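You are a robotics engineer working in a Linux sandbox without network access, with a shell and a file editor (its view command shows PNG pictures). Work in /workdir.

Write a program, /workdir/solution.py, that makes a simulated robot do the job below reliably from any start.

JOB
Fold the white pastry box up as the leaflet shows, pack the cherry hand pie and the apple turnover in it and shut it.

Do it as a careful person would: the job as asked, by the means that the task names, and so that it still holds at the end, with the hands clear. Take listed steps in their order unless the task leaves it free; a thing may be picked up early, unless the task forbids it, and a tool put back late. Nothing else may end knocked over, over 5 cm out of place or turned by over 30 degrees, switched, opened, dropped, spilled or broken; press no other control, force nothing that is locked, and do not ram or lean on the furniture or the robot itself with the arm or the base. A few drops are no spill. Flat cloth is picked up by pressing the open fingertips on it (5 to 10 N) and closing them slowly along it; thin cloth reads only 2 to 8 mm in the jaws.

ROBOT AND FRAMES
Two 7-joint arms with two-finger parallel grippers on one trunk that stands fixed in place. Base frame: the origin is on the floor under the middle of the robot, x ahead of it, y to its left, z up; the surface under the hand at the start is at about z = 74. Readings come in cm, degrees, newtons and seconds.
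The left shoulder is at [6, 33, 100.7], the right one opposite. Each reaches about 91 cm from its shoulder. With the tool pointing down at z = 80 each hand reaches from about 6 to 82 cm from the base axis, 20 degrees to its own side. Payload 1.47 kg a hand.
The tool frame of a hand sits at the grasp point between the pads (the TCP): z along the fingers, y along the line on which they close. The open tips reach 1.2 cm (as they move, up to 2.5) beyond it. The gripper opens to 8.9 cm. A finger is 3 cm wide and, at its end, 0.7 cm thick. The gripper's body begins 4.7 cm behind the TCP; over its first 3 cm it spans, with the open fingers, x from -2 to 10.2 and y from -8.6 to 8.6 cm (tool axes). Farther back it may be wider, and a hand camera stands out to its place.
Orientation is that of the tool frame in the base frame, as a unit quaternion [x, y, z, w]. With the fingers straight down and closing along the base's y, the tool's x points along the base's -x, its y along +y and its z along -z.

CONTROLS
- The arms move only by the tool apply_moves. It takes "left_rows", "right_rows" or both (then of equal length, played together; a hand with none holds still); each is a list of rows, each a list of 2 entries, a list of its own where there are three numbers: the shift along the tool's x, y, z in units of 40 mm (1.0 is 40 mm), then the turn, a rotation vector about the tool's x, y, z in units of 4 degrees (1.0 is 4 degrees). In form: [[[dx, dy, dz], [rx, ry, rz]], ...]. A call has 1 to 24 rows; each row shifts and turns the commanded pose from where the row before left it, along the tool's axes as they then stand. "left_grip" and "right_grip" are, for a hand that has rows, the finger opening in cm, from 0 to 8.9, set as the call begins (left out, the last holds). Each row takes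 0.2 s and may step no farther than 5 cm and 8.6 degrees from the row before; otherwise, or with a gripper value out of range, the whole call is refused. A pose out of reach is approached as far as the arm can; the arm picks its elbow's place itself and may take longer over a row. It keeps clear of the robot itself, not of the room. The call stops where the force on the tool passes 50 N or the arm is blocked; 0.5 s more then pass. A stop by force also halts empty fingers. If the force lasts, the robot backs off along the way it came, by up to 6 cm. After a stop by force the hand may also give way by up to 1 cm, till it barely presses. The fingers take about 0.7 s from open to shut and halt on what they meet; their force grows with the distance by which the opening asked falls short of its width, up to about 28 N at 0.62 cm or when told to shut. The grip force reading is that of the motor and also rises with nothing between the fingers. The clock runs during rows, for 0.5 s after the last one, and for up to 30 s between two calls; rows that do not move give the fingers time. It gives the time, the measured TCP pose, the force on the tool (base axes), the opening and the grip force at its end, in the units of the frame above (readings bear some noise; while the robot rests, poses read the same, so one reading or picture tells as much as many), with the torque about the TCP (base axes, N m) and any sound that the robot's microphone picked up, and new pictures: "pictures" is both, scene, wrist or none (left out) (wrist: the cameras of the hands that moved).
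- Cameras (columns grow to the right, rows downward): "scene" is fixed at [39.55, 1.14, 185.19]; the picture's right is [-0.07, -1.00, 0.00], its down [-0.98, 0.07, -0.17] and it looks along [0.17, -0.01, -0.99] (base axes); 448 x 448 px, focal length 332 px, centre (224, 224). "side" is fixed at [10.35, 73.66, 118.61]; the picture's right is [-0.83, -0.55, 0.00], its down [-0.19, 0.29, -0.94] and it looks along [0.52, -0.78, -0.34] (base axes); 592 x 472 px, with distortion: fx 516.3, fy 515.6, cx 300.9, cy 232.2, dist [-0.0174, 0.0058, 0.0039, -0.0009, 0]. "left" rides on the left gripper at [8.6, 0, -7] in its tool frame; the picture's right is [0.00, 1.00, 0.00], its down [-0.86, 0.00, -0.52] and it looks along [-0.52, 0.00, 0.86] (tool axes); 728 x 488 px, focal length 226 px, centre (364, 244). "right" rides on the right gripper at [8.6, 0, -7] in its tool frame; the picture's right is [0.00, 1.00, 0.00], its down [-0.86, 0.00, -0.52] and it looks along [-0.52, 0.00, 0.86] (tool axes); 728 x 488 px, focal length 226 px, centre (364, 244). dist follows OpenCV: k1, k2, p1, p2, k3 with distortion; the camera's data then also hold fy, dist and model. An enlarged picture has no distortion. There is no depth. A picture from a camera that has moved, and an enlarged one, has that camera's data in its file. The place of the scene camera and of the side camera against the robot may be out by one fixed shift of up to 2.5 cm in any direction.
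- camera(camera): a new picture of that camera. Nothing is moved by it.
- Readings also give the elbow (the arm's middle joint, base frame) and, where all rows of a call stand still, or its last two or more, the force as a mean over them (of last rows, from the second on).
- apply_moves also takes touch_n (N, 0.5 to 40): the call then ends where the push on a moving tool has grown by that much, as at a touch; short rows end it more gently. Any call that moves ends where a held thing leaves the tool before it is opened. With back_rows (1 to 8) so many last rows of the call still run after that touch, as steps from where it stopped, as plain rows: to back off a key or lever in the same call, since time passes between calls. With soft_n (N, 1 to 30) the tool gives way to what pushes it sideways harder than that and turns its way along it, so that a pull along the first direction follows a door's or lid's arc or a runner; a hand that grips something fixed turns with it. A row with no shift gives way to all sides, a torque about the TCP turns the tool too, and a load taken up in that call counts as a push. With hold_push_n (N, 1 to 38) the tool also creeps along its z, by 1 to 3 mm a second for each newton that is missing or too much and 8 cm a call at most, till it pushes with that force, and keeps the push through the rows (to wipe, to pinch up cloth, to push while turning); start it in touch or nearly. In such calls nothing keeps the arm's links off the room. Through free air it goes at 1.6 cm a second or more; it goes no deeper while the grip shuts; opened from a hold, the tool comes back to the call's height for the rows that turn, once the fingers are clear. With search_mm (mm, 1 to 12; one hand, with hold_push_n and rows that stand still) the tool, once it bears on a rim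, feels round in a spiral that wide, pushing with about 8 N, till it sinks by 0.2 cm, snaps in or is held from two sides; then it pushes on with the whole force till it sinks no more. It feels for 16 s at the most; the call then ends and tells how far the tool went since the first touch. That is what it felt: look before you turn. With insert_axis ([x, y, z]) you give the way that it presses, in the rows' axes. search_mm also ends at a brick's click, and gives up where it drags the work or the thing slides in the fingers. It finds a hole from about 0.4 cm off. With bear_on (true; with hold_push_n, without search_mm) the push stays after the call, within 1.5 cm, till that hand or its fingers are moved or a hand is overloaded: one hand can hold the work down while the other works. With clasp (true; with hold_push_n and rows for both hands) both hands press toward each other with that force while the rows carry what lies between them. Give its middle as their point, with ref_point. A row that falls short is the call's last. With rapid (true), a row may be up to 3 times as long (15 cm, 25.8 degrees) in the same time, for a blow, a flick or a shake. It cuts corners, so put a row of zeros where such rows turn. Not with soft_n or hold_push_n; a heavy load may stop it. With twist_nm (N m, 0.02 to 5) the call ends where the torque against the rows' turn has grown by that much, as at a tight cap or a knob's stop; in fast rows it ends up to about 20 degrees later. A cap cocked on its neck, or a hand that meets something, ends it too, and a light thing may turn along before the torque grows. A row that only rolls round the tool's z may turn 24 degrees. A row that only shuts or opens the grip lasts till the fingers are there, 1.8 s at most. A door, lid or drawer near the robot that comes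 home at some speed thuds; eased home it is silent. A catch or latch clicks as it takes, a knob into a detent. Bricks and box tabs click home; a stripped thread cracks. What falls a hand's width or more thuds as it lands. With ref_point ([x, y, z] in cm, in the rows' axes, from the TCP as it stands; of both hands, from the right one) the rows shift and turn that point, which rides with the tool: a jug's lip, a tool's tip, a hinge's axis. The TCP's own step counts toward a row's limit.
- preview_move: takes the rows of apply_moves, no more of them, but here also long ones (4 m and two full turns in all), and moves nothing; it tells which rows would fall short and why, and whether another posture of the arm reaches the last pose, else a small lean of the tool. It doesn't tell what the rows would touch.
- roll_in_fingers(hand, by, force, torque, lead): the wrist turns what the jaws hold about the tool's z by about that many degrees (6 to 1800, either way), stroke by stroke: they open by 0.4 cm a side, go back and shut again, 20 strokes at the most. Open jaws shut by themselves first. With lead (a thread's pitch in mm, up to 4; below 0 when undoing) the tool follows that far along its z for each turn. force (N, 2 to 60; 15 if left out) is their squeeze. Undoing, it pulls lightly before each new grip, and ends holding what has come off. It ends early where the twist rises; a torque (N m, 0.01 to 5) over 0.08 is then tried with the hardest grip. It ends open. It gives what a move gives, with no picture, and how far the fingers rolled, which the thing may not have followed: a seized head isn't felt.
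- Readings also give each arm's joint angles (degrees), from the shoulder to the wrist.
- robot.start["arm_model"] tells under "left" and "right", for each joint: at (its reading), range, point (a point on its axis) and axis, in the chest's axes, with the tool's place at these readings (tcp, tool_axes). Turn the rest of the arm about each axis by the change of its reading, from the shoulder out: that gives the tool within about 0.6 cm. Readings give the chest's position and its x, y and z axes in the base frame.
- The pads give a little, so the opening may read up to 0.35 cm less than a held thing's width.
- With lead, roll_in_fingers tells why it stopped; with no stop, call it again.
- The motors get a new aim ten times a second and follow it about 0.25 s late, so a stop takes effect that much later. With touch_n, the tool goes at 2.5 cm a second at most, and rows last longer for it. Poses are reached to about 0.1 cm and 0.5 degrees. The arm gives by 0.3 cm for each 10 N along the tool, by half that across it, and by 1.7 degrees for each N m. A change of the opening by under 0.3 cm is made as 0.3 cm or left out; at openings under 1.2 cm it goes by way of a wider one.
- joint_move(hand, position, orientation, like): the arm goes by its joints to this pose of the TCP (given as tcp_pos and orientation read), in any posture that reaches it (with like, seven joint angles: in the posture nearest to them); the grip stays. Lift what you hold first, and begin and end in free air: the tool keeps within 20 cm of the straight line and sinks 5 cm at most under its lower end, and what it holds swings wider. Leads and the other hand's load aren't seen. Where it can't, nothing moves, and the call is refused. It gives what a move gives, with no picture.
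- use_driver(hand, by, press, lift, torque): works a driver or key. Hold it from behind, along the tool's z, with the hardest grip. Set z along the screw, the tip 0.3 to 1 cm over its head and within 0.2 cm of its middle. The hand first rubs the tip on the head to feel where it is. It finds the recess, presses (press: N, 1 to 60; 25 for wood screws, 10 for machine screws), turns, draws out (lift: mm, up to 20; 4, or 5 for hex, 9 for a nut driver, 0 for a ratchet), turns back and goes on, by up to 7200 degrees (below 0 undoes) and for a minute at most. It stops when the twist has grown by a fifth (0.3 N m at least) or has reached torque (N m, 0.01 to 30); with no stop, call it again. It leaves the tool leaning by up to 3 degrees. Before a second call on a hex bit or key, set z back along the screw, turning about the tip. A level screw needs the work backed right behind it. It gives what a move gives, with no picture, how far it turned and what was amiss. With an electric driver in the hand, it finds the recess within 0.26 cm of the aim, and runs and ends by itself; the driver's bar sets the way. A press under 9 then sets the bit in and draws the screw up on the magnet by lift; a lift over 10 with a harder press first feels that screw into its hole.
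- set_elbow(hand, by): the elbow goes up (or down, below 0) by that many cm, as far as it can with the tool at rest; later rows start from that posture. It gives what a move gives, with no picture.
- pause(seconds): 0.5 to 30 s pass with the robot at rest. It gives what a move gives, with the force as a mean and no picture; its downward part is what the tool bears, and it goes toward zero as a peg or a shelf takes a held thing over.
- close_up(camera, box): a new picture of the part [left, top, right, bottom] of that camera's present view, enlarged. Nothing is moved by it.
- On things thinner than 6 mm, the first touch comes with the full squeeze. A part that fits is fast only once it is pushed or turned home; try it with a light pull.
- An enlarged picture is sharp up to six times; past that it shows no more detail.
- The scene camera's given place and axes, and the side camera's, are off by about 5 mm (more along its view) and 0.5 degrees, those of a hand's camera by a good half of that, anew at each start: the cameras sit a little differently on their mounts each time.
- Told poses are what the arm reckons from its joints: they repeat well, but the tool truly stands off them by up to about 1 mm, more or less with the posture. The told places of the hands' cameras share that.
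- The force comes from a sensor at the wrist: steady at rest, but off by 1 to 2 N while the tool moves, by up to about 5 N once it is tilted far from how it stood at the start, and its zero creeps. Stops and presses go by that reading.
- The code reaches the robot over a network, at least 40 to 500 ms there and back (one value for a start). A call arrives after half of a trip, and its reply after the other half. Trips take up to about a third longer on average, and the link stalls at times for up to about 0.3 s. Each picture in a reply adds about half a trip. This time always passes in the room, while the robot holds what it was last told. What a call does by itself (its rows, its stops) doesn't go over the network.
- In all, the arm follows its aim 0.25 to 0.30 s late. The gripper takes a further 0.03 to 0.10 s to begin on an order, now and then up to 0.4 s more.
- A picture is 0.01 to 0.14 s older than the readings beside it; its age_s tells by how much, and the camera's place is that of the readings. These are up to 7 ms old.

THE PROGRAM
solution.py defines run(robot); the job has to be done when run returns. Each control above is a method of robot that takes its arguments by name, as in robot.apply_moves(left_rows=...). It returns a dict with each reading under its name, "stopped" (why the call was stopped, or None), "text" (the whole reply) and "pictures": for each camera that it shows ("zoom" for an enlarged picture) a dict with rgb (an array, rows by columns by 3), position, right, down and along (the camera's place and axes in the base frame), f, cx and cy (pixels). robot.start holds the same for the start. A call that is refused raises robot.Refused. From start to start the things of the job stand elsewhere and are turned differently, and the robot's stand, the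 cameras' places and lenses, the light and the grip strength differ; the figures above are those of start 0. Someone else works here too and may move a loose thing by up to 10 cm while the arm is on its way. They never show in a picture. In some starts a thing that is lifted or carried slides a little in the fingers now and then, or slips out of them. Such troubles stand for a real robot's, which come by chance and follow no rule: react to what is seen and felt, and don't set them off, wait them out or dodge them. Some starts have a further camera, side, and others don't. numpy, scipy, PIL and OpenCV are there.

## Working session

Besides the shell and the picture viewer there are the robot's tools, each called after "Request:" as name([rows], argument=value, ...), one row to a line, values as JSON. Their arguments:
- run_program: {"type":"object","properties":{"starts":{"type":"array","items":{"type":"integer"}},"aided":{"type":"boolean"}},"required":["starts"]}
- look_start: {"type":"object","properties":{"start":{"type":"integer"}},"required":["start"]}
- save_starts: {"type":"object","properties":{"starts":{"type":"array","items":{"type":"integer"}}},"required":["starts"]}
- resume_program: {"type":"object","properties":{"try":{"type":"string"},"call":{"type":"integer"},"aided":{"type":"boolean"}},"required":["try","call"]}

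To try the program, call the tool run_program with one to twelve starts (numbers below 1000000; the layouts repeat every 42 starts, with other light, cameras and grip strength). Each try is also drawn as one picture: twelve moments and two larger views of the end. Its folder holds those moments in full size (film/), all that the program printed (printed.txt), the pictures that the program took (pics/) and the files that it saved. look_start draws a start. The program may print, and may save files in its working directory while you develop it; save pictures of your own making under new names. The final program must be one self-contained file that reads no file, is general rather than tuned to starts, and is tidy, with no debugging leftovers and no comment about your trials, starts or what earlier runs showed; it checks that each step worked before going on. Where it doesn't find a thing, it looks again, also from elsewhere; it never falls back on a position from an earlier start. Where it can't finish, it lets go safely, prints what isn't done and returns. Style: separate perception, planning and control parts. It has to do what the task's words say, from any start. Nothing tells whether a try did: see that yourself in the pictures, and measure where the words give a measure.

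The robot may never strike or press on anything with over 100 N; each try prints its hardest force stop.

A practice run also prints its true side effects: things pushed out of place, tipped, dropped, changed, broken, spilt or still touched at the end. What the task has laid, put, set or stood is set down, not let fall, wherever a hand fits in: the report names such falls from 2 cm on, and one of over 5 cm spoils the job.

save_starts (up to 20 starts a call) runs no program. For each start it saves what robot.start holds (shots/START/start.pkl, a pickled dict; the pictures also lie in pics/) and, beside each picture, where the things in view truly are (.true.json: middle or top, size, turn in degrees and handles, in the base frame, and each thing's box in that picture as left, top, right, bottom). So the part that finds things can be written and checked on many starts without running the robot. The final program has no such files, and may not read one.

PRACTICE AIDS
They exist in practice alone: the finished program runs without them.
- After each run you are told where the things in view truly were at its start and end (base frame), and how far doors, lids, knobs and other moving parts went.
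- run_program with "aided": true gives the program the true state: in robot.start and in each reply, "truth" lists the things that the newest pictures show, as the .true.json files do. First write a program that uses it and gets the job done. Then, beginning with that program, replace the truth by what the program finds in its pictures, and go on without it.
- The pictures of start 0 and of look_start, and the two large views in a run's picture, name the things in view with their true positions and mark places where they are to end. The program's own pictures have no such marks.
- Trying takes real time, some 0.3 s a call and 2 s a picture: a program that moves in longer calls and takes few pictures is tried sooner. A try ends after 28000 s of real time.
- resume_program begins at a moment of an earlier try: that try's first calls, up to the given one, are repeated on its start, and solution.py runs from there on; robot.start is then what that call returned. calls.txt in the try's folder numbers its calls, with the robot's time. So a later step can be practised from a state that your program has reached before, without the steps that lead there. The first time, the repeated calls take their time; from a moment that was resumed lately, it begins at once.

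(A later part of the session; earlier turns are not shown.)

View /workdir/pics/past.png

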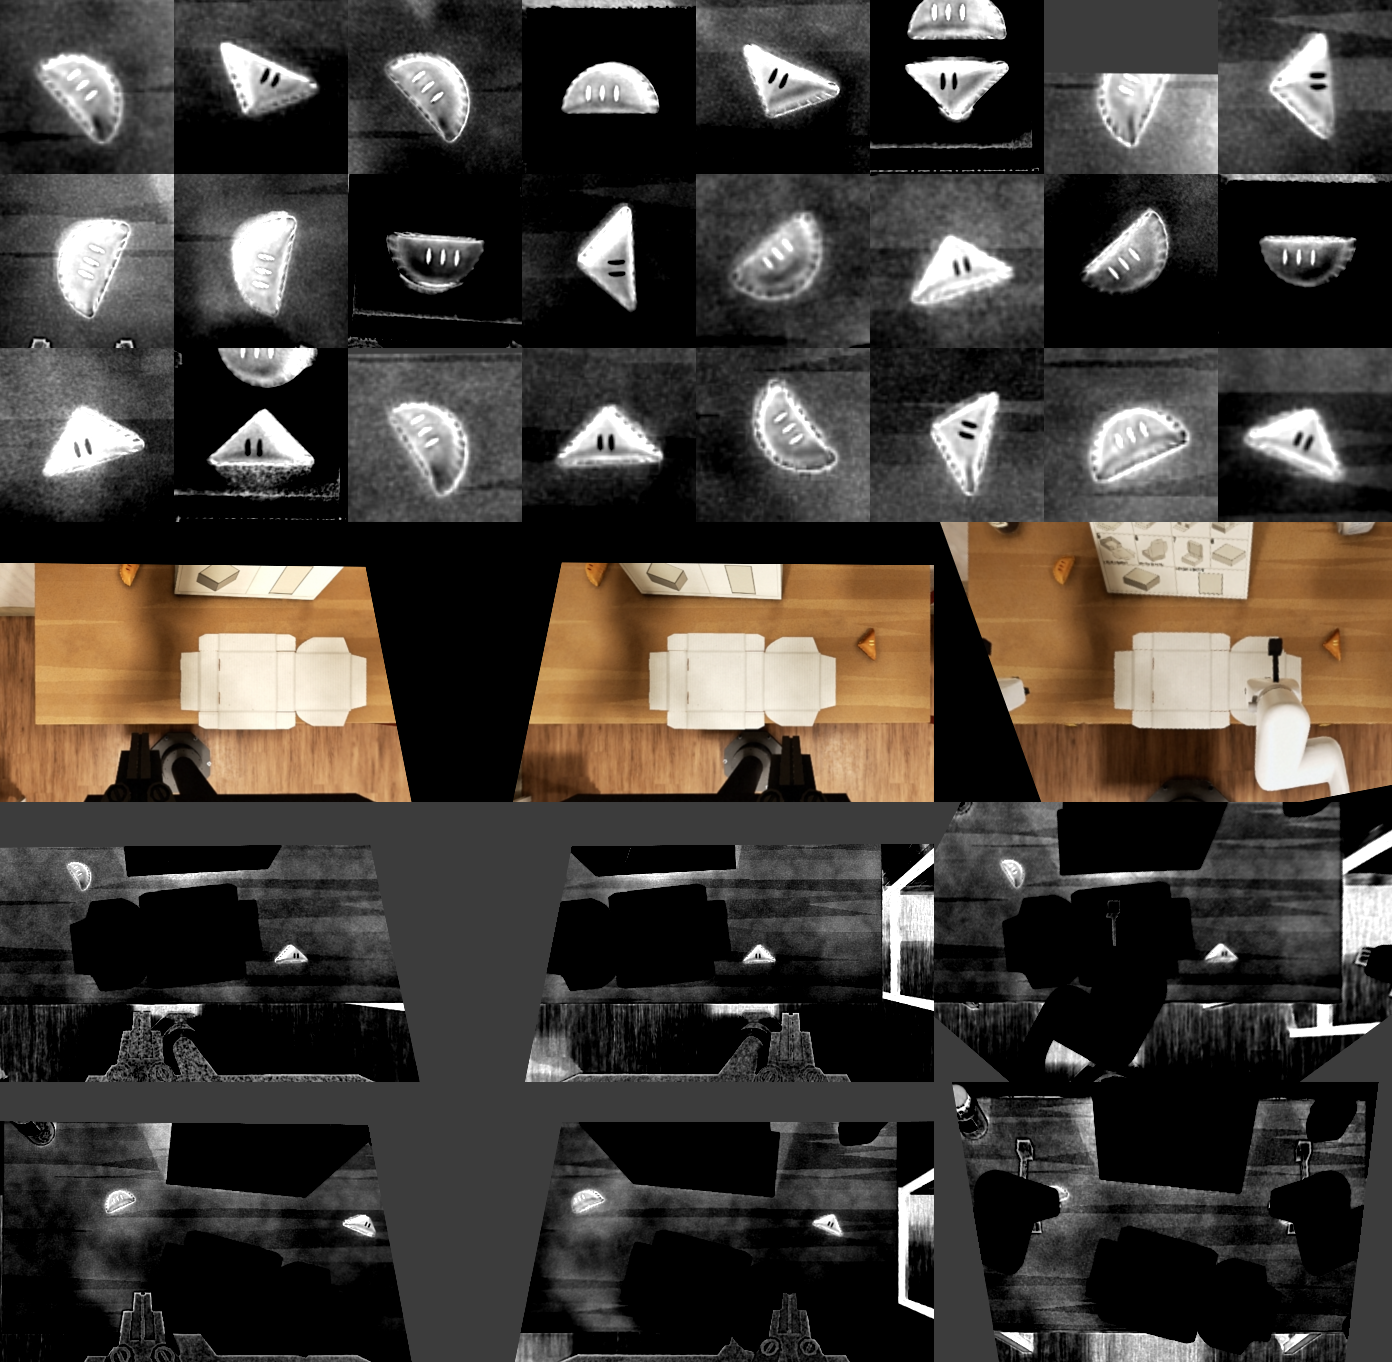

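```bash
cd /workdir && wc -l src/*.py dev/*.py && cat src/a_head.py src/b_control.py
```

```text
   168 src/a_head.py
   220 src/b_control.py
   348 src/c1_model.py
   293 src/d_plan.py
   611 src/e_job.py
     2 dev/_res.py
     1 dev/aided.py
    14 dev/data.py
    90 dev/dbg.py
    85 dev/dry.py
    28 dev/e1.py
    26 dev/e10.py
    14 dev/e11.py
     9 dev/e12.py
    14 dev/e13.py
     9 dev/e14.py
    32 dev/e15.py
    25 dev/e16.py
    19 dev/e17.py
    17 dev/e18.py
    26 dev/e19.py
    25 dev/e2.py
    33 dev/e20.py
    19 dev/e21.py
    11 dev/e22.py
    37 dev/e23.py
    19 dev/e24.py
    35 dev/e25.py
    18 dev/e26.py
    31 dev/e27.py
    31 dev/e3.py
     9 dev/e30.py
    18 dev/e4.py
    18 dev/e5.py
    22 dev/e6.py
    17 dev/e7.py
    35 dev/e8.py
    35 dev/e9.py
    12 dev/h23.py
    31 dev/kin.py
    71 dev/lib0.py
    50 dev/lib1.py
    25 dev/mos.py
     5 dev/offline.py
    23 dev/p1.py
    33 dev/pl.py
    13 dev/res.py
     8 dev/show.py
    15 dev/t1.py
    27 dev/t2.py
    29 dev/t3.py
    25 dev/t4.py
    15 dev/top.py
    17 dev/util.py
    20 dev/z.py
  2883 total
"""Fold the pastry box as the leaflet shows, pack both pastries and shut it.

The file has five parts: geometry, control of the arms, perception, planning
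of the finger paths, and the job itself.  Lengths are in cm, angles in degrees.
"""
import re
from collections import namedtuple

import cv2
import numpy as np
from scipy import ndimage
from scipy.spatial.transform import Rotation


class Trouble(Exception):
    """A step cannot be done or did not work."""


# ======================================================================
# Geometry
# ======================================================================

UP = np.array([0.0, 0.0, 1.0])
AHEAD = np.array([1.0, 0.0, 0.0])
TABLE_HEIGHT = 74.0

# The shut fingers form a blade; its end lies this far beyond the TCP.
TIP = 2.45
BLADE_HALF_WIDTH = 1.5
FINGER_THICKNESS = 0.65

# The blank, in its own frame: u across it, v from the front wall to the lid.
CARD = 0.16
HALF_U, HALF_V = 9.1, 8.97
SIDE_HEIGHT, WALL_HEIGHT = 5.45, 5.4
EAR_V, EAR_LENGTH = 8.71, 5.85
RIM, INNER_HEIGHT = 0.48, 5.3
LID_LENGTH, LID_HALF_U = 17.2, 8.75
WING_HEIGHT, FLAP_HEIGHT = 4.7, 4.6
LID_V = HALF_V + WALL_HEIGHT
FLAP_V = LID_V + LID_LENGTH

NEAR, FAR = -1, 1
FRONT, BACK = -1, 1
SIDE = {NEAR: "near side", FAR: "far side"}
WING = {NEAR: "near wing", FAR: "far wing"}
EAR = {(NEAR, FRONT): "near front ear", (FAR, FRONT): "far front ear",
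       (NEAR, BACK): "near back ear", (FAR, BACK): "far back ear"}
CREASES = [*SIDE.values(), *EAR.values(), "front wall", "rim", "inner wall",
           "back wall", "lid", "flap", *WING.values()]

PIE, TURNOVER = "cherry hand pie", "apple turnover"
ARC = np.radians(np.linspace(0.0, 180.0, 13))
OUTLINES = {PIE: np.stack([4.65 * np.cos(ARC), 4.9 * np.sin(ARC) - 2.45], axis=1),
            TURNOVER: np.array([(4.75, -2.0), (0.4, 2.55), (-0.4, 2.55), (-4.75, -2.0), (-4.4, -2.55), (4.4, -2.55)])}


def unit(vector):
    vector = np.asarray(vector, float)
    return vector / np.linalg.norm(vector)


def level(vector):
    return np.array([vector[0], vector[1], 0.0])


def sind(angle):
    return np.sin(np.radians(angle))


def cosd(angle):
    return np.cos(np.radians(angle))


def wrap(angle):
    return (angle + 180.0) % 360.0 - 180.0


def bearing(vector):
    return np.degrees(np.arctan2(vector[1], vector[0]))


def compass(angle):
    return np.array([cosd(angle), sind(angle), 0.0])


def turn(axis, angle):
    return Rotation.from_rotvec(unit(axis) * np.radians(angle)).as_matrix()


def rotvec(first, second):
    """The turn from one orientation to another, in the axes of the first."""
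    return np.degrees(Rotation.from_matrix(first.T @ second).as_rotvec())


def aim(fingers, camera):
    """Tool axes with the fingers along one direction and the camera on the side of another."""
    z = unit(fingers)
    x = unit(np.asarray(camera, float) - z * np.dot(camera, z))
    return np.stack([x, np.cross(z, x), z], axis=1)


def leaning(away, tilt):
    """The way the fingers point when the hand leans off to one side."""
    return -UP * cosd(tilt) - unit(away) * sind(tilt)


def pose_at(point, axes, spot=(0.0, 0.0, TIP)):
    """The tool pose that puts a spot of the tool (tool axes) on a point."""
    return np.asarray(point, float) - axes @ np.asarray(spot, float), axes


def shifted(pose, shift):
    return pose[0] + np.asarray(shift, float), pose[1]


def swung(pose, point, axis, angle):
    """A pose after a turn about a line."""
    rotation = turn(axis, angle)
    return point + rotation @ (pose[0] - point), rotation @ pose[1]


class Box:
    """Where the box lies and how far each crease is folded.

    Its u axis points away from the robot, v to the lid and w up from the table.
    """

    def __init__(self, origin, heading, angles=None):
        self.origin = np.array(origin, float)
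        self.heading = wrap(heading)
        self.angles = dict(angles or dict.fromkeys(CREASES, 0.0))
        self.sense = 1 if self.heading > 0 else -1
        self.v = compass(heading)
        self.u = self.sense * np.cross(self.v, UP)
        self.axes = np.stack([self.u, self.v, UP], axis=1)

    def at(self, u, v, w=0.0):
        return self.origin + self.along(u, v, w)

    def along(self, u, v, w=0.0):
        return self.axes @ np.array([u, v, w], float)

    def rising(self, angle):
        """The direction of a panel that has turned up from v by an angle."""
        return self.along(0.0, cosd(angle), sind(angle))

    def local(self, points):
        return (np.asarray(points, float) - self.origin) @ self.axes

    def towards(self, goal, share=1.0):
        """This box, moved a share of the way to where another lies."""
        return Box(self.origin + share * (goal.origin - self.origin),
                   self.heading + share * wrap(goal.heading - self.heading), self.angles)

    def offset(self, other):
        """How far and by what angle another box lies from this one."""
        return np.linalg.norm(level(other.origin - self.origin)), abs(wrap(other.heading - self.heading))


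class Pastry(namedtuple("Pastry", "name centre direction")):
    """A pastry on the table; its straight side runs along `direction`, with the rest of it to the left."""

    @property
    def outline(self):
        return self.centre + OUTLINES[self.name] @ np.array([self.direction, np.cross(UP, self.direction)])


# ======================================================================
# Control
# ======================================================================

STILL = [[0.0, 0.0, 0.0], [0.0, 0.0, 0.0]]
MAX_ROWS = 24
FAST, STEADY, SLOW = 4.5, 1.3, 0.6
SIDEWAYS_GIVE = 0.06


class Arm:
    """One arm: its readings, and moves given as tool poses in the base frame."""

    def __init__(self, body, name, side):
        self.body, self.name, self.side = body, name, side
        self.shoulder = np.array([6.0, 33.0 * side, 100.7])

    def reading(self, key):
        return self.body.readings[f"{self.name}_{key}"]

    @property
    def pose(self):
        return (np.array(self.reading("tcp_pos"), float),
                Rotation.from_quat(self.reading("orientation")).as_matrix())

    @property
    def tip(self):
        position, axes = self.pose
        return position + TIP * axes[:, 2]

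    @property
    def force(self):
        return np.array(self.reading("ft_force"), float)

    @property
    def gap(self):
        return self.reading("finger_gap")

    @property
    def squeeze(self):
        return self.reading("grasp_force")

    def bulk(self):
        """Balls (centre, radius) that cover the hand and the arm."""
        position, axes = self.pose
        jaw = self.gap / 2
        balls = [((0.0, sign * y, z), radius) for sign in (1, -1)
                 for y, z, radius in ((jaw + 0.2, 1.2, 1.9), (jaw + 0.5, -0.8, 2.1), (jaw + 1.2, -3.0, 2.4),
                                      (2.8 + 0.7 * jaw, -6.0, 3.0))]
        balls += [((x, 0.0, z), radius) for x, z, radius in ((4.5, -8.0, 2.5), (8.6, -8.0, 3.3), (0.0, -8.0, 4.6),
                                                              (0.0, -12.0, 5.0), (0.0, -16.0, 5.2), (0.0, -20.0, 6.0))]
        wrist, elbow = position - 25.0 * axes[:, 2], np.array(self.reading("elbow"), float)
        links = [*np.linspace(wrist, elbow, 8), *np.linspace(elbow, self.shoulder, 6)]
        return [(position + axes @ centre, radius) for centre, radius in balls] + [(point, 8.5) for point in links]

    def reach(self, point):
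        """The level distance of a point from the shoulder."""
        return np.linalg.norm(level(point - self.shoulder))

    def twist(self, position, axes):
        """How far the camera is turned from the way in which the arm reaches out."""
        upright = Rotation.align_vectors([-UP], [axes[:, 2]])[0].as_matrix()
        return wrap(bearing(upright @ axes[:, 0]) - bearing(position - 20.0 * axes[:, 2] - self.shoulder))

    def glide(self, start, goal):
        """A straight way between two poses on which the wrist turns clear of its stop."""
        wrist = self.side * self.reading("joint angles")[6]
        twists = [wrist + wrap(self.twist(*start) - wrist), self.twist(*goal)]
        count = 1 + int(max(np.linalg.norm(goal[0] - start[0]) / 13.0, abs(twists[1] - twists[0]) / 24.0))
        path = []
        for share in np.arange(1, count) / count:
            position = (1 - share) * start[0] + share * goal[0]
            axes = aim((1 - share) * start[1][:, 2] + share * goal[1][:, 2], AHEAD)
            miss = (1 - share) * twists[0] + share * twists[1] - self.twist(position, axes)
            path.append((position, axes @ turn(UP, -miss)))
        return path + [goal]

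    def route(self, goal, height):
        """A way to a pose by way of a safe height."""
        rise, fall = (shifted(pose, max(0.0, height - pose[0][2]) * UP) for pose in (self.pose, goal))
        return [rise, *self.glide(rise, fall), goal]

    @property
    def wrist_bent_back(self):
        return self.reading("joint angles")[5] < 10.0

    @property
    def contorted(self):
        angles = self.reading("joint angles")
        return self.wrist_bent_back or abs(angles[2]) > 70.0 or abs(angles[4]) > 70.0

    def straighten(self, pose):
        """Go to a pose in free air by the joints, so that the elbow ends up and the wrist is not flipped."""
        position, axes = pose
        outward = bearing(position - 20.0 * axes[:, 2] - self.shoulder)
        like = [-self.side * outward, 15.0, 0.0, 100.0, 0.0, 70.0, self.side * self.twist(*pose)]
        try:
            self.body.call("joint_move", hand=self.name, position=position.tolist(),
                           orientation=Rotation.from_matrix(axes).as_quat().tolist(), like=[float(a) for a in like])
        except Trouble as trouble:
            print(f"The {self.name} arm keeps its posture, as {trouble}.")

    def move(self, path, step=FAST, grip=None, **options):
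        """Follow a pose or a list of poses.  Returns whether a touch ended the move."""
        path = [path] if isinstance(path, tuple) else path
        return self.body.move({self: path}, step, {self: grip}, **options)

    def shift(self, shift, step=FAST, **options):
        return self.move(shifted(self.pose, shift), step, **options)

    def travel(self, goal, height, grip=None):
        """Go to a pose through free air; the last bit is slow and straight down."""
        self.move(self.route(shifted(goal, 1.5 * UP), height), grip=grip)
        self.move(goal, SLOW)

    def stay(self, rows=1, grip=None, **options):
        """Stand still for some rows, to work the fingers or to press."""
        if grip is not None:
            options[f"{self.name}_grip"] = grip
        self.body.call("apply_moves", **{f"{self.name}_rows": [STILL] * rows}, **options)

    def close_gently(self, start, steps):
        """Close the jaws in small steps till they bear lightly.  Returns whether they hold something."""
        touched = False
        for gap in start - 0.3 * np.arange(1, steps + 1):
            self.stay(2, grip=float(gap))
            if self.squeeze > 2.2 or touched and self.squeeze > 0.9:
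                return True
            touched = self.squeeze > 0.9
        return touched

    def bear(self, force):
        """Press on what lies just under the fingers and stay pressing, with the sideways push eased off."""
        self.stay(4, hold_push_n=force)
        self.shift(SIDEWAYS_GIVE * level(self.force), settle=2, hold_push_n=force, bear_on=True)


class Body:
    """The robot: its two arms, its cameras and its newest readings."""

    def __init__(self, robot):
        self.robot = robot
        self.readings = dict(robot.start)
        self.clicks = 0
        self.left, self.right = Arm(self, "left", 1), Arm(self, "right", -1)
        self.arms = (self.left, self.right)

    def call(self, control, **arguments):
        try:
            reply = getattr(self.robot, control)(**arguments)
        except self.robot.Refused as refusal:
            raise Trouble(f"the robot refused a call: {refusal}") from refusal
        self.readings.update(reply)
        self.clicks += sum(line.count("click") for line in reply["text"].splitlines() if line.startswith("heard"))
        return reply

    def picture(self, camera):
        return self.call("camera", camera=camera)["pictures"][camera]

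    def withdraw(self, goals, height):
        """Take some hands, with their fingers shut, to poses high over the work."""
        for arm, goal in goals.items():
            if arm.wrist_bent_back:
                arm.shift(max(0.0, goal[0][2] - arm.pose[0][2]) * UP)
                arm.straighten(goal)
        self.move({arm: arm.route(goal, height) for arm, goal in goals.items()}, grips=dict.fromkeys(goals, 0.0))
        for arm, goal in goals.items():
            if arm.contorted:
                arm.straighten(goal)

    @staticmethod
    def stops_along(paths, step):
        """Poses one row apart that lead each arm through its path, all arms in step."""
        stops, now = [], {arm: arm.pose for arm in paths}
        for index in range(max(len(path) for path in paths.values())):
            goals = {arm: path[min(index, len(path) - 1)] for arm, path in paths.items()}
            legs = {arm: (goals[arm][0] - now[arm][0], rotvec(now[arm][1], goals[arm][1])) for arm in paths}
            parts = int(np.ceil(max(max(np.linalg.norm(shift) / step, np.linalg.norm(spin) / 8.4)
                                    for shift, spin in legs.values()) - 0.01))
            for share in np.arange(1, parts + 1) / max(parts, 1):
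                stops.append({arm: (now[arm][0] + share * shift,
                                    now[arm][1] @ Rotation.from_rotvec(np.radians(share * spin)).as_matrix())
                              for arm, (shift, spin) in legs.items()})
            if parts:
                now = goals
        return stops

    @staticmethod
    def row(start, goal):
        return [(start[1].T @ (goal[0] - start[0]) / 4.0).tolist(), (rotvec(start[1], goal[1]) / 4.0).tolist()]

    def move(self, paths, step=FAST, grips=None, settle=0, loaded=False, **options):
        """Move one arm or both.  Returns whether a touch ended the move.

        A call stops when the fingers lose touch with what they held.  The move then
        goes on, but with a `loaded` hand only if its load is still there.
        """
        stops = [{arm: arm.pose for arm in paths}, *self.stops_along(paths, step)]
        stops += stops[-1:] * max(settle, 2 - len(stops))
        options.update({f"{arm.name}_grip": gap for arm, gap in (grips or {}).items() if gap is not None})
        for first in range(0, len(stops) - 1, MAX_ROWS):
            part = stops[first:first + MAX_ROWS + 1]
            rows = {f"{arm.name}_rows": [self.row(a[arm], b[arm]) for a, b in zip(part, part[1:])] for arm in paths}
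            stopped = self.call("apply_moves", **rows, **options)["stopped"]
            if stopped and "as much as was asked" in stopped:
                return True
            if stopped and "left the tool" in stopped:
                if loaded and not all(arm.squeeze > 1.5 or arm.close_gently(arm.gap, 1) for arm in paths):
                    raise Trouble("it slipped out of the fingers")
                row = re.search(r"row (\d+)", stopped)
                rest = stops[first + (int(row.group(1)) if row else len(part) - 1):]
                return self.move({arm: [stop[arm] for stop in rest] for arm in paths}, step,
                                 settle=settle, loaded=loaded, **options)
            if stopped:
                raise Trouble(f"a move was stopped: {stopped}")
        for arm, path in paths.items():
            if "hold_push_n" not in options and np.linalg.norm(arm.pose[0] - path[-1][0]) > 2.0:
                raise Trouble(f"the {arm.name} hand did not get where it was sent")
        return False
```

```bash
cd /workdir && cat src/c1_model.py
```

```text
# ======================================================================
# Perception
# ======================================================================

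Panel = namedtuple("Panel", "parent hinge outward outline")
Marks = namedtuple("Marks", "panel point along inward crease")
Edges = namedtuple("Edges", "mark point along pixel normal skyline")

EAR_OUTLINES = {FRONT: [(9.3, EAR_V), (14.42, EAR_V), (14.42, 12.8), (13.45, 14.71), (9.3, 14.71)],
                BACK: [(9.3, EAR_V), (14.39, EAR_V), (14.39, 12.65), (13.35, 14.58), (9.3, 14.58)]}
WING_OUTLINE = [(0.0, 0.4), (1.0, 0.68), (1.7, 1.08), (2.78, 2.22), (3.7, 3.62), (4.7, 5.56), (4.7, 14.84), (0.0, 16.72)]
TAB_LENGTH = 0.19
MARK_SPACING = 0.45


def mirrored(half):
    """A whole outline from its half with u > 0."""
    return [*half, *((-u, v) for u, v in reversed(half))]


def cut_blank():
    """The panels as they lie in the flat blank, each after the one that it hangs on."""
    panels = {}

    def add(name, parent, outward, hinge, outline):
        outline = np.array([(u, v, 0.0) for u, v in outline])
        if np.cross(outline[1] - outline[0], outline[2] - outline[1])[2] < 0.0:
            outline = outline[::-1]
        outward = np.array([*outward, 0.0])
        panels[name] = Panel(parent, hinge * outward, outward, outline)

    top, rim, inner = HALF_U + SIDE_HEIGHT, HALF_V + WALL_HEIGHT, HALF_V + WALL_HEIGHT + RIM
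    add("base", None, (0, 0), 0.0, mirrored([(HALF_U, -HALF_V), (HALF_U, HALF_V)]))
    for side in (NEAR, FAR):
        add(SIDE[side], "base", (side, 0), HALF_U,
            [(side * u, v) for u, v in ((HALF_U, -EAR_V), (top, -EAR_V), (top, EAR_V), (HALF_U, EAR_V))])
        for end in (FRONT, BACK):
            add(EAR[side, end], SIDE[side], (0, end), EAR_V, [(side * u, end * v) for u, v in EAR_OUTLINES[end]])
    add("front wall", "base", (0, -1), HALF_V, mirrored([(HALF_U, -HALF_V), (HALF_U, -rim)]))
    add("rim", "front wall", (0, -1), rim, mirrored([(8.95, -rim), (8.95, -inner)]))
    add("inner wall", "rim", (0, -1), inner, mirrored([(8.9, -inner), (8.65, 0.03 - inner - INNER_HEIGHT)]))
    add("back wall", "base", (0, 1), HALF_V, mirrored([(HALF_U, HALF_V), (HALF_U, LID_V)]))
    add("lid", "back wall", (0, 1), LID_V, mirrored([(LID_HALF_U, LID_V), (LID_HALF_U, FLAP_V)]))
    add("flap", "lid", (0, 1), FLAP_V, mirrored([(8.3, FLAP_V), (7.15, FLAP_V + FLAP_HEIGHT)]))
    for side in (NEAR, FAR):
        add(WING[side], "lid", (side, 0), LID_HALF_U,
            [(side * (LID_HALF_U + depth), LID_V + distance) for depth, distance in WING_OUTLINE])
    return [panels[name] for name in ("base", *CREASES)]


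PANELS = cut_blank()
PARENTS = [None, *(("base", *CREASES).index(panel.parent) for panel in PANELS[1:])]


def mark_edges():
    """Points along the panels' edges, each with the panel whose crease it lies on (0 for a cut edge)."""
    marks = []
    for index, panel in enumerate(PANELS):
        hinged = [other for other in range(1, len(PANELS)) if index in (other, PARENTS[other])]
        for start, end in zip(panel.outline, np.roll(panel.outline, -1, axis=0)):
            along, count = unit(end - start), int(np.linalg.norm(end - start) / MARK_SPACING)
            crease = [other for other in hinged
                      if np.allclose((np.array([start, end]) - PANELS[other].hinge) @ PANELS[other].outward, 0.0)]
            marks += [(index, start + (step + 0.5) / count * (end - start), along, np.cross(UP, along), sum(crease))
                      for step in range(count)]
    marks = Marks(*map(np.array, zip(*marks)))
    u, v, _ = marks.point.T
    marks.point[(v < -20.0) & (np.abs(np.abs(u) - 5.05) < 1.75), 1] -= TAB_LENGTH
    return marks


def lineage():
    """For each panel, the creases that move it."""
    moves = np.zeros((len(PANELS), len(PANELS)), bool)
    for index in range(1, len(PANELS)):
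        moves[index] = moves[PARENTS[index]]
        moves[index, index] = True
    return moves[:, 1:]


MARKS = mark_edges()
MOVED_BY = lineage()


class Card:
    """The panels of a box, placed in the room."""

    def __init__(self, box):
        self.box = box
        self.folds = np.array([0.0, *(box.angles[crease] for crease in CREASES)])
        axes, origins = [box.axes], [box.at(0.0, 0.0, CARD / 2)]
        for panel, parent, angle in zip(PANELS[1:], PARENTS[1:], self.folds[1:]):
            fold = turn(np.cross(panel.outward, UP), angle)
            axes.append(axes[parent] @ fold)
            origins.append(origins[parent] + axes[parent] @ (panel.hinge - fold @ panel.hinge))
        self.axes, self.origins = np.array(axes), np.array(origins)

    def place(self, index, points):
        return self.origins[index] + points @ self.axes[index].T

    def hides(self, eye, points):
        """Which of some points lie behind a panel."""
        hidden = np.zeros(len(points), bool)
        for panel, axes, origin in zip(PANELS, self.axes, self.origins):
            start, ends = (eye - origin) @ axes, (points - origin) @ axes
            behind = np.flatnonzero(ends[:, 2] * np.sign(start[2]) < -0.02)
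            hits = start + (ends[behind] - start) * (start[2] / (start[2] - ends[behind, 2]))[:, None]
            inward = np.cross(UP, np.roll(panel.outline, -1, axis=0) - panel.outline)
            hidden[behind] |= (hits @ inward.T > (panel.outline * inward).sum(axis=1)).all(axis=1)
        return hidden

    def cover(self, view):
        """The pixels that the card covers."""
        mask = np.zeros(view.hidden.shape, np.uint8)
        for index, panel in enumerate(PANELS):
            pixels, depth = view.project(self.place(index, panel.outline))
            if depth.min() > 1.0:
                cv2.fillConvexPoly(mask, np.round(16.0 * pixels).astype(np.int32), 1, shift=4)
        return mask

    def edges(self, view):
        """The marks that show in a view; those on the skyline have no card beyond them."""
        axes = self.axes[MARKS.panel]
        point, along, inward = (np.einsum("nij,nj->ni", axes, flat) for flat in MARKS[1:4])
        point = point + self.origins[MARKS.panel]
        fold = self.folds[MARKS.crease]
        face = np.sign(((view.eye - point) * axes[:, :, 2]).sum(axis=1))
        mitre = np.tan(np.radians(np.clip(fold, -100.0, 100.0)) / 2)
        point = point + CARD / 2 * face[:, None] * (axes[:, :, 2] + mitre[:, None] * inward)
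        pixel, depth = view.project(point)
        tangent = view.project(point + 0.05 * along)[0] - pixel
        normal = tangent[:, ::-1] * (1.0, -1.0) / (np.linalg.norm(tangent, axis=1, keepdims=True) + 1e-9)
        normal *= np.sign(((pixel - view.project(point + 0.05 * inward)[0]) * normal).sum(axis=1, keepdims=True))
        cover = self.cover(view)
        shown = ((depth > 3.0) & ~view.lookup(view.hidden, pixel, True) & ~self.hides(view.eye, point)
                 & ((MARKS.crease == 0) | (np.abs(fold) > 25.0)) & (view.lookup(cover, pixel - 2.5 * normal, 0) > 0))
        skyline = view.lookup(cover, pixel + 3.0 * normal, 0) == 0
        return Edges(np.flatnonzero(shown), *(column[shown] for column in (point, along, pixel, normal, skyline)))

    def motions(self, edges):
        """How the marks move with the box's x, y and heading and with each crease, per cm or degree."""
        points = edges.point
        motions = np.zeros((len(points), 3 + len(CREASES), 3))
        motions[:, 0, 0] = motions[:, 1, 1] = 1.0
        motions[:, 2] = np.radians(np.cross(UP, points - self.box.origin))
        for index, panel in enumerate(PANELS[1:], 1):
            axis = self.box.sense * self.axes[index] @ np.cross(panel.outward, UP)
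            motions[:, 2 + index] = np.radians(np.cross(axis, points - self.place(index, panel.hinge)))
        motions[:, 3:] *= MOVED_BY[MARKS.panel[edges.mark], :, None]
        return motions


class View:
    """A picture with its camera.  `mount` is how that camera sits off its told place (cm and degrees)."""

    def __init__(self, camera, picture, robot_parts, table, mount):
        self.camera, self.f = camera, picture["f"]
        self.middle = np.array([picture["cx"], picture["cy"]]) - 0.5
        self.told = (np.array(picture["position"], float),
                     Rotation.from_matrix(np.array([picture[key] for key in ("right", "down", "along")]).T).as_matrix())
        self.remount(mount)
        self.rgb = cv2.GaussianBlur(picture["rgb"].astype(np.float32), (0, 0), 0.6)
        rows, columns = np.indices(self.rgb.shape[:2])
        rays = np.dstack([(np.dstack([columns, rows]) - self.middle) / self.f, np.ones(rows.shape)]) @ self.axes.T
        rays /= np.linalg.norm(rays, axis=2, keepdims=True)
        self.hidden = np.zeros(rows.shape, bool)
        for centre, radius in robot_parts:
            distance = np.linalg.norm(centre - self.eye)
            if distance > 1.3 * radius:
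                self.hidden |= rays @ (centre - self.eye) > np.sqrt(distance ** 2 - radius ** 2)
        ground = self.eye + rays * ((table - self.eye[2]) / np.minimum(rays[..., 2:], -0.01))
        on_table = (np.abs(ground[..., :2] - (58.0, 0.0)) < (22.0, 52.0)).all(axis=2) & ~self.hidden
        red, blue = self.rgb[..., 0], self.rgb[..., 2]
        wood = np.percentile((blue / (red + 1.0))[on_table | ~on_table.any()], 25.0)
        # The blue that is left when the wood's share is taken off: high on card, and nil on wood in any light.
        self.white = blue - wood * red
        self.bright = red + 25.0
        self.shade = np.log(self.rgb.mean(axis=2) + 10.0)

    def remount(self, mount):
        position, axes = self.told
        self.eye = position + axes @ mount[:3]
        self.axes = axes @ Rotation.from_rotvec(np.radians(mount[3:])).as_matrix()

    def project(self, points):
        local = (points - self.eye) @ self.axes
        return self.middle + self.f * local[..., :2] / np.maximum(local[..., 2:], 0.1), local[..., 2]

    @staticmethod
    def lookup(image, pixels, outside):
        index = np.round(pixels).astype(int)
        within = np.clip(index, 0, np.array(image.shape[::-1]) - 1)
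        return np.where((within == index).all(axis=-1), image[within[..., 1], within[..., 0]], outside)

    def card_map(self, blur):
        """From -1 on wood to 1 on card, and 0 where the robot is in the way."""
        card = np.clip((self.white / self.bright - 0.17) / 0.08, -1.0, 1.0)
        return cv2.GaussianBlur(np.where(self.hidden, 0.0, card).astype(np.float32), (0, 0), blur)

    def match(self, edges, radius):
        """Search across each edge for its like in the picture.  Gives the offsets and strengths of the finds."""
        offsets = np.arange(-radius - 2.5, radius + 2.6, 0.5)
        across = (edges.pixel[:, None] + offsets[:, None] * edges.normal[:, None]).astype(np.float32)
        beside = (edges.normal[:, None, ::-1] * (1.0, -1.0)).astype(np.float32)
        white, bright, shade = (sum(cv2.remap(image, across + step * beside, None, cv2.INTER_LINEAR,
                                              borderMode=cv2.BORDER_REPLICATE) for step in (-1, 0, 1)) / 3.0
                                for image in (self.white, self.bright, self.shade))

        def at(profile, offset):
            first = 5 + int(2 * offset)
            return profile[:, first:first + len(offsets) - 10]

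        pale = white / bright
        on_card = np.clip((at(pale, -2.5) - 0.05) / 0.08, 0.0, 1.0)
        off_card = np.clip((0.42 - at(pale, 2.5)) / 0.15, 0.0, 1.0)
        outer = (at(white, -1.0) - at(white, 1.0)) / at(bright, -2.0) / 0.22 * on_card * off_card
        inner = np.abs(at(shade, -1.0) - at(shade, 1.0)) / 0.22 * on_card
        response = np.where(edges.skyline[:, None], outer, inner)
        offsets, rows = offsets[5:-5], np.arange(len(response))
        peaks = response >= ndimage.maximum_filter1d(response, 3, axis=1)
        best = np.argmax(np.clip(response, 0.0, 1.0) * peaks * (1.0 - 0.5 * (offsets / radius) ** 2), axis=1)
        before, peak, after = (response[rows, np.clip(best + step, 0, len(offsets) - 1)] for step in (-1, 0, 1))
        fine = np.clip(0.25 * (after - before) / (2 * peak - before - after + 1e-6), -0.25, 0.25)
        strength = np.clip(peak, 0.0, 1.0) * (np.abs(offsets[best]) < radius)
        return offsets[best] + fine, np.where(at(pale, -2.5).max(axis=1) < 0.05, -1.0, strength)


def state_of(box):
    return np.array([*box.origin[:2], box.heading, *(box.angles[crease] for crease in CREASES)])


def box_from(state, table):
    return Box((*state[:2], table), state[2], dict(zip(CREASES, state[3:])))


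def judge(box, views):
    """How well the pictures bear a box out: the sum of the evidence, and the share of its skyline that is found."""
    card, evidence, found = Card(box), 0.0, []
    for view in views:
        edges = card.edges(view)
        if len(edges.mark):
            offset, strength = view.match(edges, 3.0)
            support = np.where(strength < 0.0, -0.7, strength * (1.0 - (offset / 3.0) ** 2))
            evidence += np.where(edges.skyline, support - 0.35, 0.6 * (support - 0.2)).sum()
            found += list(support[edges.skyline] > 0.3)
    return evidence, np.sum(found) / max(len(found), 50)


def refine(box, prior, doubt, views, radii, mounts=None):
    """Pull the model's edges onto those in the pictures, keeping near a prior state as far as `doubt` says.

    If `mounts` are given, they are fitted too.
    """
    cameras = list(mounts or ())
    state = np.concatenate([state_of(box), *(mounts[camera] for camera in cameras)])
    stiffness = np.concatenate([doubt, *[MOUNT_DOUBT] * len(cameras)]) ** -2.0
    prior = np.concatenate([prior, np.zeros(6 * len(cameras))])
    size = len(doubt)
    for radius in radii:
        card, rows, offsets, weights = Card(box), [], [], []
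        for view in views:
            edges = card.edges(view)
            if not len(edges.mark):
                continue
            offset, strength = view.match(edges, radius)
            rays = edges.point - view.eye
            depth = rays @ view.axes[:, 2]
            slant = ((edges.pixel - view.middle) * edges.normal).sum(axis=1)
            pull = np.c_[view.f * edges.normal, -slant] @ view.axes.T / depth[:, None]
            row = np.zeros((len(pull), len(state)))
            row[:, :size] = np.einsum("nkj,nj->nk", card.motions(edges), pull)
            if view.camera in cameras:
                first = size + 6 * cameras.index(view.camera)
                row[:, first:first + 6] = -np.c_[pull @ view.axes, np.radians(np.cross(rays, pull)) @ view.axes]
            rows.append(row)
            offsets.append(offset)
            weights.append(np.clip(strength - 0.25, 0.0, None) * np.where(edges.skyline, 1.0, 0.35))
        if not rows:
            break
        rows, offsets, weights = map(np.concatenate, (rows, offsets, weights))
        away, step = prior - state, np.zeros(len(state))
        away[2] = wrap(away[2])
        for scale in radius * np.array([1.0, 0.5, 0.3, 0.3]):
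            robust = weights / (1.0 + ((offsets - rows @ step) / scale) ** 2) ** 2 / max(1.0, radius / 3.0) ** 2
            step = np.linalg.solve(rows.T @ (robust[:, None] * rows) + np.diag(stiffness),
                                   rows.T @ (robust * offsets) + stiffness * away)
        state = state + step
        box = box_from(state[:size], box.origin[2])
        for index, camera in enumerate(cameras):
            mounts[camera] = state[size + 6 * index:size + 6 * index + 6]
        for view in views:
            if view.camera in cameras:
                view.remount(mounts[view.camera])
    return box


MOUNT_DOUBT = np.array([0.3, 0.3, 0.3, 0.3, 0.3, 0.3])


def scan(box, views, spans, steps):
    """Slide and turn a box over a grid (x, y, heading) to where it best covers card and leaves wood free."""
    grid = np.stack(np.meshgrid(*(np.arange(-(span // step), span // step + 1) * step
                                  for span, step in zip(spans[:2], steps[:2]))), axis=-1).reshape(-1, 1, 2)
    spins = np.arange(-(spans[2] // steps[2]), spans[2] // steps[2] + 1) * steps[2]
    card, scores = Card(box), np.zeros((len(spins), len(grid)))
    for view in views:
        points, signs = probes(card, view, 0.8 * steps[0])
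        card_map = view.card_map(0.3 * steps[0] * view.f / np.linalg.norm(box.origin - view.eye))
        for index, spin in enumerate(spins):
            turned = box.origin + (points - box.origin) @ turn(UP, spin).T
            pixels, _ = view.project(turned + np.pad(grid, ((0, 0), (0, 0), (0, 1))))
            scores[index] += view.lookup(card_map, pixels, 0.0) @ signs
    spin, place = np.unravel_index(scores.argmax(), scores.shape)
    return Box(box.origin + (*grid[place, 0], 0.0), box.heading + spins[spin], box.angles)


def probes(card, view, margin):
    """Points a little inside (+1) and outside (-1) of the card's skyline as a camera would see it."""
    marks = slice(None, None, 4)
    axes = card.axes[MARKS.panel[marks]]
    point, inward = (np.einsum("nij,nj->ni", axes, flat[marks]) for flat in (MARKS.point, MARKS.inward))
    point = point + card.origins[MARKS.panel[marks]]
    inside, outside = point + margin * inward, point - margin * inward
    clear = ~card.hides(view.eye, view.eye + 3.0 * (outside - view.eye))
    return np.concatenate([inside[clear], outside[clear]]), np.repeat([1.0, -1.0], clear.sum())


def seek_angle(box, crease, expected, views):
    """The box with one crease at the angle that the pictures bear out best."""
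    lever = {"back wall": 24.0, "lid": 18.0, "front wall": 11.0}.get(crease, 6.0)
    low = -80.0 if crease in EAR.values() else -3.0
    boxes = [box] + [Box(box.origin, box.heading, {**box.angles, crease: angle})
                     for angle in np.arange(low, 112.0, 28.0 / lever)]
    return max(boxes, key=lambda trial: judge(trial, views)[0] - 0.1 * min(abs(trial.angles[crease] - expected), 40.0))


def fit_box(expected, loose, views, spans=(3.0, 3.0, 6.0)):
    """The box near an expected one that the pictures bear out best.  The `loose` creases may stand at any angle."""
    doubt = np.array([3.0, 3.0, 6.0, *(15.0 if crease in loose else 2.0 for crease in CREASES)])
    prior = state_of(expected)
    box = scan(expected, views, spans, (1.0, 1.0, 3.0))
    prior[:3] = state_of(box)[:3]
    box = refine(box, prior, doubt, views, (8.0, 6.0, 4.0))
    for crease in CREASES:
        if crease in loose:
            box = seek_angle(box, crease, expected.angles[crease], views)
            box = refine(box, prior, doubt, views, (4.0,))
    return refine(box, prior, doubt, views, (4.0, 3.0, 3.0, 2.0))
```

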